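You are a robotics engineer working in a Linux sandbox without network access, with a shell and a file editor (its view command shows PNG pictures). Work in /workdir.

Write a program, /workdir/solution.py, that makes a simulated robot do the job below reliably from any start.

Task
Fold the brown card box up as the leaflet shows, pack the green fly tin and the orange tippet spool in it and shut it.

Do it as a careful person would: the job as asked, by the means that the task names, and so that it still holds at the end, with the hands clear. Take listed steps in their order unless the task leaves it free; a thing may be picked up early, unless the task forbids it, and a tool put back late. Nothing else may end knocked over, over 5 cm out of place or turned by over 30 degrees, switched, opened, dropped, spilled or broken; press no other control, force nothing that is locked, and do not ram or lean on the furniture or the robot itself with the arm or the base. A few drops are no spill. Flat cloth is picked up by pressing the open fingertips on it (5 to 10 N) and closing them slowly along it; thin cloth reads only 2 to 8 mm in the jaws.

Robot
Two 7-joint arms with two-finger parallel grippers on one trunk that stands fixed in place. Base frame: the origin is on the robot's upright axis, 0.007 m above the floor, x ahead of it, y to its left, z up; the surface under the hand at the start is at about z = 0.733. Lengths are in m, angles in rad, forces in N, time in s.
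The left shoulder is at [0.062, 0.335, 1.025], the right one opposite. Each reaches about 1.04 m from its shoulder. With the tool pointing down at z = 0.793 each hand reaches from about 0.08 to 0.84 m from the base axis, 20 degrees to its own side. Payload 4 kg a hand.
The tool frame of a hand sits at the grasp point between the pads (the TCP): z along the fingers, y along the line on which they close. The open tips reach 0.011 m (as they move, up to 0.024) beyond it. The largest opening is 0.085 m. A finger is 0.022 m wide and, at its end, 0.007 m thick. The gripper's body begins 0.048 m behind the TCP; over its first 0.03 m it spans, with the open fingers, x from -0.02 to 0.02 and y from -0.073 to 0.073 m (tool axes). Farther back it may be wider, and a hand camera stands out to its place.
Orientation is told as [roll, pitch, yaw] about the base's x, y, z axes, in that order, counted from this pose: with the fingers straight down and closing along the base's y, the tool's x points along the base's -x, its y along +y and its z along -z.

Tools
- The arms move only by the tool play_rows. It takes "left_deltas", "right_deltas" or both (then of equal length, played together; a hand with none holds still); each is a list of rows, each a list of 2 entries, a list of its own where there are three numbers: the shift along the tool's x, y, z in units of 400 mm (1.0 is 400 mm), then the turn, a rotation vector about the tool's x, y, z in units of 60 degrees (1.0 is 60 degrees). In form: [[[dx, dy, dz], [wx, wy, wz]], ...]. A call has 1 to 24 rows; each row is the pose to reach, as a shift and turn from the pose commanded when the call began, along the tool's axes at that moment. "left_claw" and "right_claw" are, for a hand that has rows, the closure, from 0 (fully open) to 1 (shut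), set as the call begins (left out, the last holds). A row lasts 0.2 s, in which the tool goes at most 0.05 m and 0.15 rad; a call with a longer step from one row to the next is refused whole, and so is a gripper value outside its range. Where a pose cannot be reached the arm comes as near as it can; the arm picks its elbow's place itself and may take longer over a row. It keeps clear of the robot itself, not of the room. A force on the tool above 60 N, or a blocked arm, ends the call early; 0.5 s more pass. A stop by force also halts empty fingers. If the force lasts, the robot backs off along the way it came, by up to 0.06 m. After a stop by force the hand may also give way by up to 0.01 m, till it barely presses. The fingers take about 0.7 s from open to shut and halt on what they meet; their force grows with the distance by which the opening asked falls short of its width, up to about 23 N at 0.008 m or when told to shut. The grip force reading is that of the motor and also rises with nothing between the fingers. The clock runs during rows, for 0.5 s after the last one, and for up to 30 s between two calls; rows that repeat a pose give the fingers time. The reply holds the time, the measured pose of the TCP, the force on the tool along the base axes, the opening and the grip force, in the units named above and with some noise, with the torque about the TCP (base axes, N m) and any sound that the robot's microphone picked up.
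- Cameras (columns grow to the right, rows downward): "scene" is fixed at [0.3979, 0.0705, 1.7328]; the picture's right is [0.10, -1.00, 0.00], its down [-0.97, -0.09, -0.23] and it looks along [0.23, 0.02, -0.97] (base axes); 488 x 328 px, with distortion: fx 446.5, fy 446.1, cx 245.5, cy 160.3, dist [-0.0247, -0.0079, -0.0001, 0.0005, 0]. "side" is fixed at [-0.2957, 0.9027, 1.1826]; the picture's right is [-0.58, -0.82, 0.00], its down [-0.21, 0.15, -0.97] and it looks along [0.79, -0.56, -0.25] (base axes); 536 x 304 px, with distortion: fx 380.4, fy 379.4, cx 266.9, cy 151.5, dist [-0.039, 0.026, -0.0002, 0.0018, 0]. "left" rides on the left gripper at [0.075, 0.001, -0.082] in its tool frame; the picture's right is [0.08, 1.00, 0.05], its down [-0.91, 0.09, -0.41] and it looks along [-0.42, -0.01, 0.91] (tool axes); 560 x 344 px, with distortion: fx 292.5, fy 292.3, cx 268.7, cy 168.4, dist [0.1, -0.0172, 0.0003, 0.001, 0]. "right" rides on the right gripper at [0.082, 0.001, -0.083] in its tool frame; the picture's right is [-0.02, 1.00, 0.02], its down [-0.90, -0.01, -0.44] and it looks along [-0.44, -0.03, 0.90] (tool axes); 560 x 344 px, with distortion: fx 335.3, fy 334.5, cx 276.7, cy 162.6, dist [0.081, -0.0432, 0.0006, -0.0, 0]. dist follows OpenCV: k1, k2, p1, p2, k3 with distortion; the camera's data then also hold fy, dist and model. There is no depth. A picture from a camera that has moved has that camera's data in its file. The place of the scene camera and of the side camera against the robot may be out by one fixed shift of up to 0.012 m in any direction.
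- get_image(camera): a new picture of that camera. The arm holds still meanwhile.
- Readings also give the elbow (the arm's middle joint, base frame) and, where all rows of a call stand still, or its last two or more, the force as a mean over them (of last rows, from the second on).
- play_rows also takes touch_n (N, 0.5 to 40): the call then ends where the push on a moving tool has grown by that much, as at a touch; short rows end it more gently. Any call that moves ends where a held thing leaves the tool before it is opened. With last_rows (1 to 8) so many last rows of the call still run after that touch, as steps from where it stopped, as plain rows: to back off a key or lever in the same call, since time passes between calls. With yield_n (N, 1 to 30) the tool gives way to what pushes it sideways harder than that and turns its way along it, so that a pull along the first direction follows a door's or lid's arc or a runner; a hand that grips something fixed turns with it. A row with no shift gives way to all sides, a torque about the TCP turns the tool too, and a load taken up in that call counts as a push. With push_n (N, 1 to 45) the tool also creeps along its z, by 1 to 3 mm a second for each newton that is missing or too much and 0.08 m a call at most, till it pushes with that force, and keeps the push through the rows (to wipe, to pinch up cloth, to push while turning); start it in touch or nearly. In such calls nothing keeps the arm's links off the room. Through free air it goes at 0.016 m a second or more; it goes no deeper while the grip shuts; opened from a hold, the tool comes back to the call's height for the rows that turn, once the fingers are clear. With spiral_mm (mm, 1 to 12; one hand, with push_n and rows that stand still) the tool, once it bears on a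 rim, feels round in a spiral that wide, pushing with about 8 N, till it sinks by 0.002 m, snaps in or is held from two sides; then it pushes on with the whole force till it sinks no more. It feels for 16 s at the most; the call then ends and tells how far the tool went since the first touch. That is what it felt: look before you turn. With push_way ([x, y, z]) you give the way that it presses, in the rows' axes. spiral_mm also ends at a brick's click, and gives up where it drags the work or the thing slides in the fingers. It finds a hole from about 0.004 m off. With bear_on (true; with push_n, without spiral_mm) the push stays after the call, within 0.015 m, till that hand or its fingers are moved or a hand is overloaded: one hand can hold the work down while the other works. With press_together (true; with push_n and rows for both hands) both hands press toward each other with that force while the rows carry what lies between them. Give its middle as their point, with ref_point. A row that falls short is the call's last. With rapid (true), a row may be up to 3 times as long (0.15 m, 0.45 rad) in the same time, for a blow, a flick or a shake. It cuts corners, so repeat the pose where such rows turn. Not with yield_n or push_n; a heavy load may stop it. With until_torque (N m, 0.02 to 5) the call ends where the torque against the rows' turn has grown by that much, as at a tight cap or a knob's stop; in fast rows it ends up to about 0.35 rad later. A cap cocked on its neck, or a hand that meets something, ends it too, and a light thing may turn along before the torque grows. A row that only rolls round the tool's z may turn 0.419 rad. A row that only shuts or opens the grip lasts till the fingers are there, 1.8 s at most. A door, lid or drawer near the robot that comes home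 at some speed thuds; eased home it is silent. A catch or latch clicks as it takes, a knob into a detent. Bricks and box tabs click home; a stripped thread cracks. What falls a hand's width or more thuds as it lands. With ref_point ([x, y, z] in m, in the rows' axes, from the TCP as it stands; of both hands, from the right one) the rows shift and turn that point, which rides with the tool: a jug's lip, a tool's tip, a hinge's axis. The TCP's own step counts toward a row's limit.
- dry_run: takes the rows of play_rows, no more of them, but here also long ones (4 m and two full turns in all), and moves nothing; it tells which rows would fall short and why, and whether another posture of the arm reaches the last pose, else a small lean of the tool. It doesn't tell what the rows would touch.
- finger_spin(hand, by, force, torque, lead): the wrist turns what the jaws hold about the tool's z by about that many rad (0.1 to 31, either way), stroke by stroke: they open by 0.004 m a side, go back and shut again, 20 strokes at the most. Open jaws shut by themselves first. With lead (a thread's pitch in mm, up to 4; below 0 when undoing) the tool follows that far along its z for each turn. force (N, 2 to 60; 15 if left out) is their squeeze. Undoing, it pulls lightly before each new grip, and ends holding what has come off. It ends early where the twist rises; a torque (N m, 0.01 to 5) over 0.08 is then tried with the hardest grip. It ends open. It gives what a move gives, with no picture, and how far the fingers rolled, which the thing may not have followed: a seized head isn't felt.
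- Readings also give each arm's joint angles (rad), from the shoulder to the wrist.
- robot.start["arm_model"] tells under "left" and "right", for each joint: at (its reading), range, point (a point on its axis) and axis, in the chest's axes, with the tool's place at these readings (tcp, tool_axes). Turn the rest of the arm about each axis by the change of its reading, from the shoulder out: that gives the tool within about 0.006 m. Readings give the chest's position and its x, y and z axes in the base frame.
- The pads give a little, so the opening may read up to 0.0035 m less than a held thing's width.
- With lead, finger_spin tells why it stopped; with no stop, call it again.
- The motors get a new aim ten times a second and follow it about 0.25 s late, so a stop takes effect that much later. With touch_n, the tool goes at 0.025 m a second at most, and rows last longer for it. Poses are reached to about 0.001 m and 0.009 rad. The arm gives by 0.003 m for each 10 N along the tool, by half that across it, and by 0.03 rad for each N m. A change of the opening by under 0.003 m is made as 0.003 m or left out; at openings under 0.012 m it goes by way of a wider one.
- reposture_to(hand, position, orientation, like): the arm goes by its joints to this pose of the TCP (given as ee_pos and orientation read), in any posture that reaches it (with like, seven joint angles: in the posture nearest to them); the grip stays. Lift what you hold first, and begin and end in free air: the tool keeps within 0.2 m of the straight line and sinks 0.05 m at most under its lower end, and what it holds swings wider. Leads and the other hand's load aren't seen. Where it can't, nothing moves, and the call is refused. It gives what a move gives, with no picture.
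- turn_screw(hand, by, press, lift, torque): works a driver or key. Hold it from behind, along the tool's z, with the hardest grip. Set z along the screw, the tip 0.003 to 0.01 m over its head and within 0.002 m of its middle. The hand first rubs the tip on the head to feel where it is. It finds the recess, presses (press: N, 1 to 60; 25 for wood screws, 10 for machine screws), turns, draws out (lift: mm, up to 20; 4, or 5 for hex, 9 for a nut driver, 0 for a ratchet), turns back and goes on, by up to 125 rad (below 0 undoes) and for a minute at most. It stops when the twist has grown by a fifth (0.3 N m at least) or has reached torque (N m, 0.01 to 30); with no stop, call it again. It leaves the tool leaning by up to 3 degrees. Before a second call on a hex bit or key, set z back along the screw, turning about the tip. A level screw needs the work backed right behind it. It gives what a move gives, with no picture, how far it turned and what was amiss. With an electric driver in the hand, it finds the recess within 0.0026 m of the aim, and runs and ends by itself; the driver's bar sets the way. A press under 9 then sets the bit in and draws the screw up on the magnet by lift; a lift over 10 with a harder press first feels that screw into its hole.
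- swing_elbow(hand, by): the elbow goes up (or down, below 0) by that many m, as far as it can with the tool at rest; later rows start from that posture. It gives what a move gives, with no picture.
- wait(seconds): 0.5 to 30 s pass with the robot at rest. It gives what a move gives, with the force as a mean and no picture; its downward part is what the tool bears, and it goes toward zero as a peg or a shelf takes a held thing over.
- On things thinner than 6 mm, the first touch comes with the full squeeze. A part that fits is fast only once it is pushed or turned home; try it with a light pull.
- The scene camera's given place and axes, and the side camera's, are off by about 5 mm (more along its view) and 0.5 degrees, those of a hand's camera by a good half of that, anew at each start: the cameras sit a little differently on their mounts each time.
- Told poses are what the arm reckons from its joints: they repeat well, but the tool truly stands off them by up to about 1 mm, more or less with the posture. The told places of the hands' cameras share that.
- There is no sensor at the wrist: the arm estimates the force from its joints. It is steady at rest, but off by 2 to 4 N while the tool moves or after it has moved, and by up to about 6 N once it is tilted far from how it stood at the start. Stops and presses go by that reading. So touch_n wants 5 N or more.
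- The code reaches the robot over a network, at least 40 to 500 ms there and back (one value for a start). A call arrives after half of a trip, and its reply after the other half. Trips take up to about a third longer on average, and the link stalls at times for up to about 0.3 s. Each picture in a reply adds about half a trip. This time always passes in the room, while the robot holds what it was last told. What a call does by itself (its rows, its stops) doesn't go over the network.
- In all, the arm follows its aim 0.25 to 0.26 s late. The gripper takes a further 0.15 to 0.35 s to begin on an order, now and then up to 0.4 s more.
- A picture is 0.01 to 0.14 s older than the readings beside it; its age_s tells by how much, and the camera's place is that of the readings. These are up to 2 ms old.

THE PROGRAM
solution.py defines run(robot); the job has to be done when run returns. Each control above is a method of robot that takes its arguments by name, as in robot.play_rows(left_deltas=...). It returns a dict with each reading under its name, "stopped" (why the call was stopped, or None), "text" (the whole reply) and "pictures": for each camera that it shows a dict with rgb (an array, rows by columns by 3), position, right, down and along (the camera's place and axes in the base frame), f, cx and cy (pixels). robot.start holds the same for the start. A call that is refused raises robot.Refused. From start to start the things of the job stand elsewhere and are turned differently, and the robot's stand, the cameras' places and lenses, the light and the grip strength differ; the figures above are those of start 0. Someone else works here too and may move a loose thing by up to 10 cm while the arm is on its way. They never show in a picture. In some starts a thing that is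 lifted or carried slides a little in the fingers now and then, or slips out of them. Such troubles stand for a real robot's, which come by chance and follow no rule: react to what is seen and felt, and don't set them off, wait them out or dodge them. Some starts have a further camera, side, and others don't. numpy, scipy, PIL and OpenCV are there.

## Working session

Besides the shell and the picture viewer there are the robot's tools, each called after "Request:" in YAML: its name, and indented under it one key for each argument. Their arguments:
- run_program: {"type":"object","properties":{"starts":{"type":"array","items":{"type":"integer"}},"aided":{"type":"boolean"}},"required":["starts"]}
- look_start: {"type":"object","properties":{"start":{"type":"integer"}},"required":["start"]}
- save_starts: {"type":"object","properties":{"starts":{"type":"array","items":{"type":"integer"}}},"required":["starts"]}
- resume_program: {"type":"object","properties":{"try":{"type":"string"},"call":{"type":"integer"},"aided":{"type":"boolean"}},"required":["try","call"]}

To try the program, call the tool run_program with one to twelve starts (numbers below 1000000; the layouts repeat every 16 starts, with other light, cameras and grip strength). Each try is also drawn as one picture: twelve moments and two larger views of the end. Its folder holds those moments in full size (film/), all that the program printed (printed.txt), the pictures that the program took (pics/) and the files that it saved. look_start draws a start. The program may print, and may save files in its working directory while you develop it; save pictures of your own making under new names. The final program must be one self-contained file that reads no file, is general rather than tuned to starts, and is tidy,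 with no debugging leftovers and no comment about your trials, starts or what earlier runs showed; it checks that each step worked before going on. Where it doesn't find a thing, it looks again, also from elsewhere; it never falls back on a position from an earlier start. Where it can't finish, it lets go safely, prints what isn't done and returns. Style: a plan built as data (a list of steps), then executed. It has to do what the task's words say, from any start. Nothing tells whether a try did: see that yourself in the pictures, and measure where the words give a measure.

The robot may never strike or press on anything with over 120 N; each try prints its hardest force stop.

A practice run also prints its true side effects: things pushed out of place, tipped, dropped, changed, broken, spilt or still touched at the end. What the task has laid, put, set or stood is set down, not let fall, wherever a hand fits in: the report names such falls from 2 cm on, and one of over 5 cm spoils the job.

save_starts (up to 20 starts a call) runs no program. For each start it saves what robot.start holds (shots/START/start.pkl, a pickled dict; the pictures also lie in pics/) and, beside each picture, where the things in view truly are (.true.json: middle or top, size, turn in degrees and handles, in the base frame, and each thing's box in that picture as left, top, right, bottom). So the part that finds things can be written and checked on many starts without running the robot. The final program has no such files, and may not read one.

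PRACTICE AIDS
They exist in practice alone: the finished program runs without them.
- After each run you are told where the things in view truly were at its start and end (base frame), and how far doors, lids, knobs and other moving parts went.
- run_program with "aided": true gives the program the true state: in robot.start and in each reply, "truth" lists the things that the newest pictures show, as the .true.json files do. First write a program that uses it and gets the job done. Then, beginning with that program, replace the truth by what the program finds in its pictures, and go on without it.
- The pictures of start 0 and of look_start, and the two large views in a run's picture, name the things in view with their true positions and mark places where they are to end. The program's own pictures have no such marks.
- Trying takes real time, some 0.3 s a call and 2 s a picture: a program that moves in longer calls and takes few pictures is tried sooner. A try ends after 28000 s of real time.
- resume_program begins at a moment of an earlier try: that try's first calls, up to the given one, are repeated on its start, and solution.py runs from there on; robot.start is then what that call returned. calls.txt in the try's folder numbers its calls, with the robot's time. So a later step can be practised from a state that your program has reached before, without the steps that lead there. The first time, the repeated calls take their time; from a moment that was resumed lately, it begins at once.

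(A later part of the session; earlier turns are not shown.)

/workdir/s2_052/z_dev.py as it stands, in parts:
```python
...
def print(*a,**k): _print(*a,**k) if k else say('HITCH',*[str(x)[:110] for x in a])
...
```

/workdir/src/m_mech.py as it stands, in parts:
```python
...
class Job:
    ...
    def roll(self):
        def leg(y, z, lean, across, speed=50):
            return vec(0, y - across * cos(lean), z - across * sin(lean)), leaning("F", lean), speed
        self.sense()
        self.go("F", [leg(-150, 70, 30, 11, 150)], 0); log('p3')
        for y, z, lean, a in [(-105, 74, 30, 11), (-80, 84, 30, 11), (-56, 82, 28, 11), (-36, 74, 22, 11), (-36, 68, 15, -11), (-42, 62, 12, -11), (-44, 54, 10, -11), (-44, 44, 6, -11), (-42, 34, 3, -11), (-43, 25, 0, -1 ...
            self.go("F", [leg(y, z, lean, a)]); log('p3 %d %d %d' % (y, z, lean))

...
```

View /workdir/runs/052_start32/film.png

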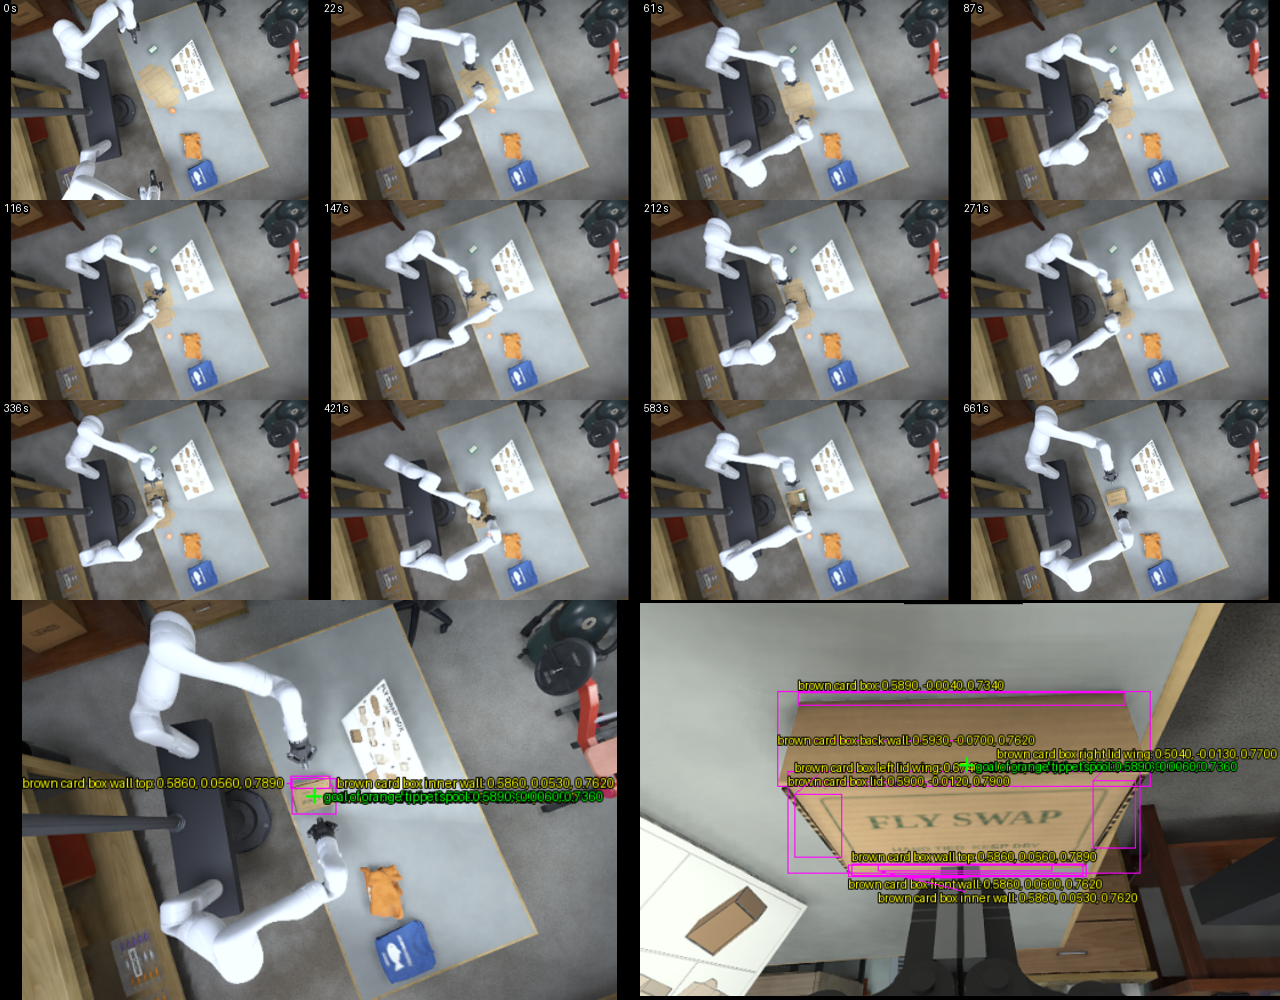

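```bash
cd /workdir; cat runs/052_start32/state.txt | head -30 | cut -c1-250; ls shots | tr '\n' ' '; ls shots/200 shots/200/pics
```

```text
{'step':0,'n':0,'aim':{'left':(np.array([0.5243, 0.456, 0.9983]),np.array([[-0.999996, 0.002, 0.002], [0.002, 0.999998, -4e-06], [-0.002, -0.0, -0.999998]]),),'right':(np.array([0.4693, -0.571, 1.0151]),np.array([[-0.999998, -0.002, 0.0], [-0.002, 0.
{'step':1,'n':15,'aim':{'left':(np.array([0.5829401, 0.2226846, 0.9037978]),np.array([[0.5610424, 0.819152, -0.1192532], [0.8012516, -0.5735764, -0.1703113], [-0.2079117, 0.0, -0.9781476]]),),'right':(np.array([0.6227214, 0.1113489, 0.7810764]),np.ar
{'step':2,'n':41,'aim':{'left':(np.array([0.5821189, 0.0991594, 0.876839]),np.array([[-0.0601211, 0.9981348, 0.010601], [0.9829709, 0.0610485, -0.1733243], [-0.1736482, -0.0, -0.9848078]]),),'right':(np.array([0.6003364, -0.1986944, 0.876839]),np.arr
{'step':3,'n':69,'aim':{'left':(np.array([0.5808429, 0.1003574, 0.876839]),np.array([[-0.0554757, 0.9984121, 0.0097819], [0.983244, 0.0563315, -0.1733724], [-0.1736482, -0.0, -0.9848078]]),),'right':(np.array([0.592583, -0.1077221, 0.876839]),np.arra
{'step':4,'n':99,'aim':{'left':(np.array([0.580076, 0.0980644, 0.876839]),np.array([[-0.0593916, 0.9981798, 0.0104723], [0.9830152, 0.0603078, -0.1733321], [-0.1736482, -0.0, -0.9848078]]),),'right':(np.array([0.5926448, -0.1099667, 0.876839]),np.arr
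{'step':5,'n':114,'aim':{'left':(np.array([0.582254, 0.0970423, 0.876839]),np.array([[-0.0433965, 0.9990286, 0.007652], [0.9838511, 0.044066, -0.1734795], [-0.1736482, -0.0, -0.9848078]]),),'right':(np.array([0.5914378, -0.1111657, 0.876839]),np.arra
{'step':6,'n':128,'aim':{'left':(np.array([0.5824972, 0.0976219, 0.876839]),np.array([[-0.0433015, 0.9990329, 0.0076352], [0.9838553, 0.0439695, -0.1734802], [-0.1736482, -0.0, -0.9848078]]),),'right':(np.array([0.5916609, -0.110587, 0.876839]),np.ar
{'step':7,'n':142,'aim':{'left':(np.array([0.5830363, 0.0980684, 0.876839]),np.array([[-0.0383063, 0.9992432, 0.0067544], [0.9840625, 0.0388972, -0.1735168], [-0.1736482, -0.0, -0.9848078]]),),'right':(np.array([0.5911429, -0.1101843, 0.876839]),np.a
{'step':8,'n':156,'aim':{'left':(np.array([0.5837002, 0.0977592, 0.876839]),np.array([[-0.0370755, 0.9992911, 0.0065374], [0.9841096, 0.0376474, -0.1735251], [-0.1736482, -0.0, -0.9848078]]),),'right':(np.array([0.5915463, -0.1105035, 0.876839]),np.a
{'step':9,'n':183,'aim':{'left':(np.array([0.5837624, 0.0973171, 0.876839]),np.array([[-0.0440182, 0.9990006, 0.0077616], [0.9838235, 0.0446972, -0.1734746], [-0.1736482, 0.0, -0.9848078]]),),'right':(np.array([0.5930778, -0.110885, 0.876839]),np.arr
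{'step':10,'n':218,'aim':{'left':(np.array([0.5838311, 0.1028259, 0.876839]),np.array([[-0.0413038, 0.9991201, 0.007283], [0.9839412, 0.0419409, -0.1734954], [-0.1736482, -0.0, -0.9848078]]),),'right':(np.array([0.5963467, -0.1953219, 0.876839]),np.a
{'step':11,'n':239,'aim':{'left':(np.array([0.5795292, 0.1013727, 0.876839]),np.array([[-0.0575835, 0.9982891, 0.0101535], [0.9831228, 0.0584718, -0.1733511], [-0.1736482, 0.0, -0.9848078]]),),'right':(np.array([0.5999014, -0.2464416, 0.876839]),np.a
{'step':12,'n':259,'aim':{'left':(np.array([0.5825851, 0.100645, 0.876839]),np.array([[-0.043942, 0.999004, 0.0077482], [0.9838269, 0.0446199, -0.1734752], [-0.1736482, 0.0, -0.9848078]]),),'right':(np.array([0.5981312, -0.2474184, 0.876839]),np.arra
{'step':13,'n':279,'aim':{'left':(np.array([0.583607, 0.1002135, 0.876839]),np.array([[-0.0432402, 0.9990356, 0.0076244], [0.983858, 0.0439072, -0.1734807], [-0.1736482, 0.0, -0.9848078]]),),'right':(np.array([0.5989047, -0.2478609, 0.876839]),np.arr
{'step':14,'n':297,'aim':{'left':(np.array([0.5839547, 0.0997551, 0.876839]),np.array([[-0.0429915, 0.9990467, 0.0075806], [0.9838689, 0.0436547, -0.1734826], [-0.1736482, 0.0, -0.9848078]]),),'right':(np.array([0.5943624, -0.138428, 0.961839]),np.ar
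{'step':15,'n':314,'aim':{'left':(np.array([0.5901046, -0.0171482, 0.8541717]),np.array([[-0.0569514, 0.998377, -0.0], [0.998377, 0.0569514, 0.0], [-0.0, 0.0, -1.0]]),),'right':(np.array([0.597, -0.141211, 0.961839]),np.array([[0.0555496, -0.9984079,
{'step':16,'n':323,'aim':{'left':(np.array([0.5907282, -0.0174476, 0.8541717]),np.array([[-0.0552086, 0.9984748, -0.0], [0.9984748, 0.0552086, 0.0], [-0.0, 0.0, -1.0]]),),'right':(np.array([0.5971783, -0.1411518, 0.961839]),np.array([[0.0560862, -0.9
{'step':17,'n':341,'aim':{'left':(np.array([0.5907143, -0.017236, 0.8541717]),np.array([[-0.0557708, 0.9984436, -0.0], [0.9984436, 0.0557708, 0.0], [-0.0, 0.0, -1.0]]),),'right':(np.array([0.5975854, -0.1414634, 0.961839]),np.array([[0.0543698, -0.99
0 1 10 1002 11 12 13 14 15 16 17 2 200 201 202 203 204 205 206 207 208 209 210 211 212 213 214 215 216 217 218 219 220 221 222 223 224 225 226 227 228 229 230 231 232 233 234 235 236 237 238 239 3 33 4 5 6 7 8 9 shots/200:
pics
start.pkl

shots/200/pics:
000_left.json
000_left.png
000_left.true.json
000_right.json
000_right.png
000_right.true.json
000_scene.json
000_scene.png
000_scene.true.json
000_side.json
000_side.png
000_side.true.json
```

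```bash
cd /workdir && python3 - <<'E'
import cv2, numpy as np, glob, json
out=[]
for d in sorted(glob.glob('shots/*')):
    for cam in ('scene','side'):
        try: im=cv2.imread(f'{d}/pics/000_{cam}.png')
        except: continue
        if im is None: continue
        g=im.min(2)
        m=(g>215).astype(np.uint8)
        m=cv2.morphologyEx(m,cv2.MORPH_CLOSE,np.ones((5,5)))
        cs,h=cv2.findContours(m,cv2.RETR_CCOMP,cv2.CHAIN_APPROX_SIMPLE)
        for i,c in enumerate(cs):
            if h[0][i][3]!=-1: continue
            holes=sum(1 for j in range(len(cs)) if h[0][j][3]==i and cv2.contourArea(cs[j])>30)
            hull=cv2.convexHull(c); q=cv2.approxPolyDP(hull,0.03*cv2.arcLength(hull,True),True)
            if holes>=6 and len(q)==4: out.append((cv2.contourArea(q),d,cam,q[:,0],im))
out.sort(key=lambda o:-o[0]); print([(int(o[0]),o[1],o[2]) for o in out[:12]])
tiles=[]
for a,d,cam,q,im in out[:9]:
    q=q.astype(np.float32)
    if np.linalg.norm(q[0]-q[1])<np.linalg.norm(q[1]-q[2]): q=np.roll(q,1,0)
    if q[:2,1].mean()>q[2:,1].mean(): q=np.roll(q,2,0)
    H=cv2.getPerspectiveTransform(q,np.float32([[0,0],[480,0],[480,330],[0,330]]))
    t=cv2.warpPerspective(im,H,(480,330),flags=cv2.INTER_CUBIC); cv2.putText(t,d,(300,20),0,0.5,(0,0,255)); tiles.append(t)
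while len(tiles)<9: tiles.append(tiles[0]*0)
cv2.imwrite('v/leaflets.png',np.vstack([np.hstack(tiles[i:i+3]) for i in (0,3,6)]))
E
```

```text
[(35798, 'shots/202', 'scene'), (21748, 'shots/218', 'side'), (21324, 'shots/215', 'side'), (19803, 'shots/233', 'scene'), (18543, 'shots/208', 'scene'), (18022, 'shots/213', 'scene'), (17778, 'shots/203', 'scene'), (17728, 'shots/239', 'scene'), (17316, 'shots/1', 'scene'), (16520, 'shots/211', 'scene'), (16250, 'shots/210', 'side'), (15787, 'shots/218', 'scene')]
```

View /workdir/v/leaflets.png

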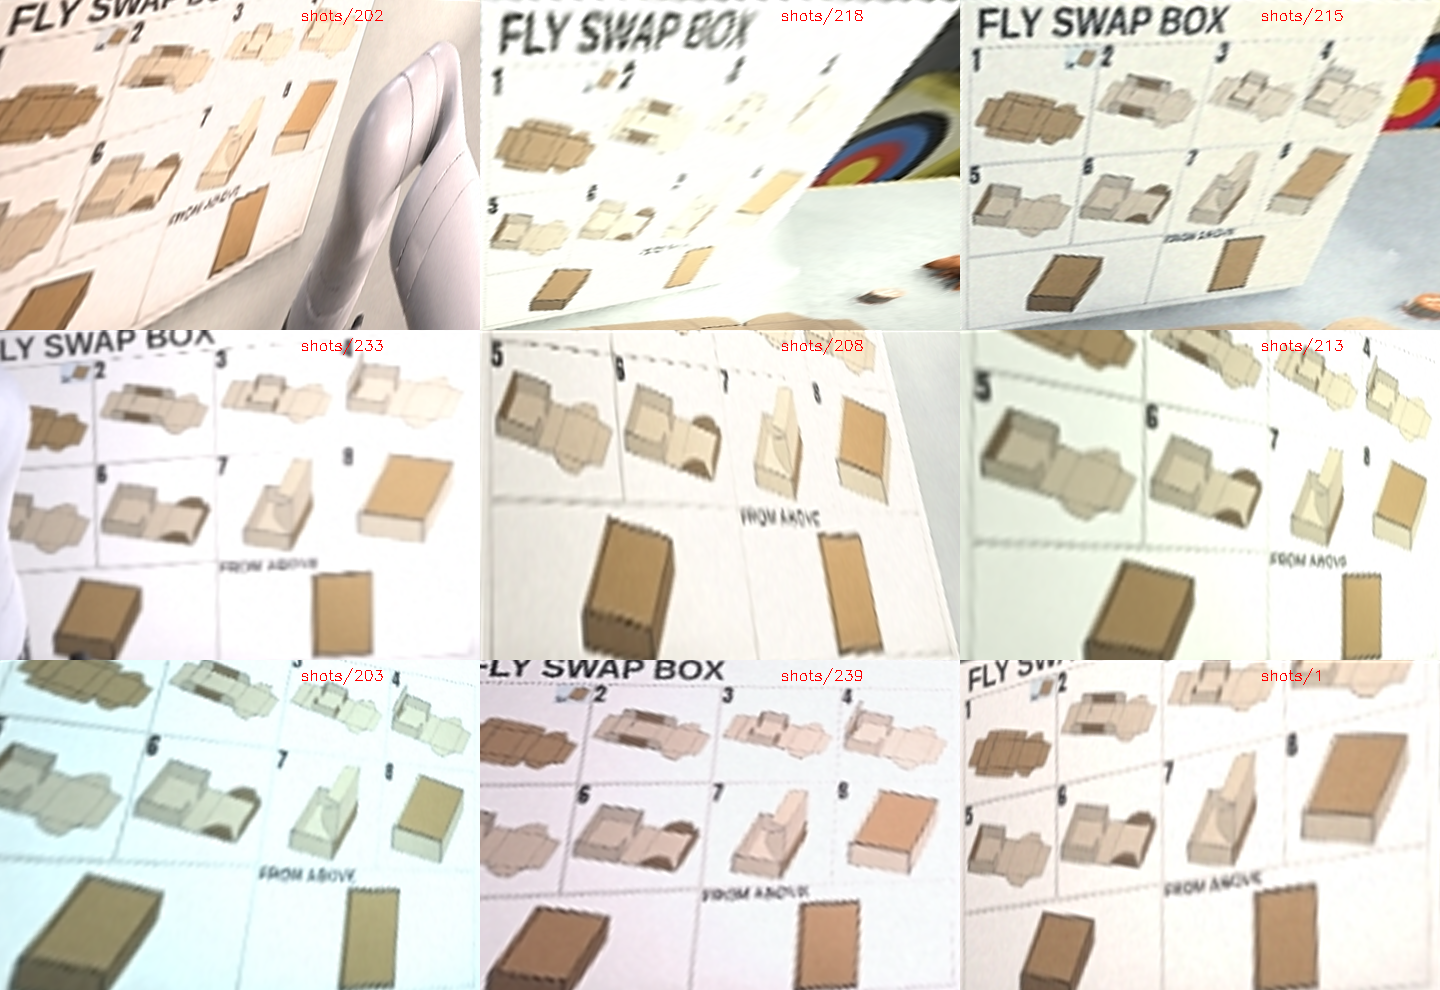

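```bash
cd /workdir && ./F; wc -l solution.py; grep -n -i -E "truth|open\(|pickle|debug" solution.py
```

```text
unused ['across', 'at_wing', 'carried', 'cost', 'draw', 'flaws', 'leg', 'merit', 'misses', 'path_cost', 'place_cost', 'pushing', 'room', 'run', 'spanning', 'unpack', 'views_from']
1463 solution.py
```

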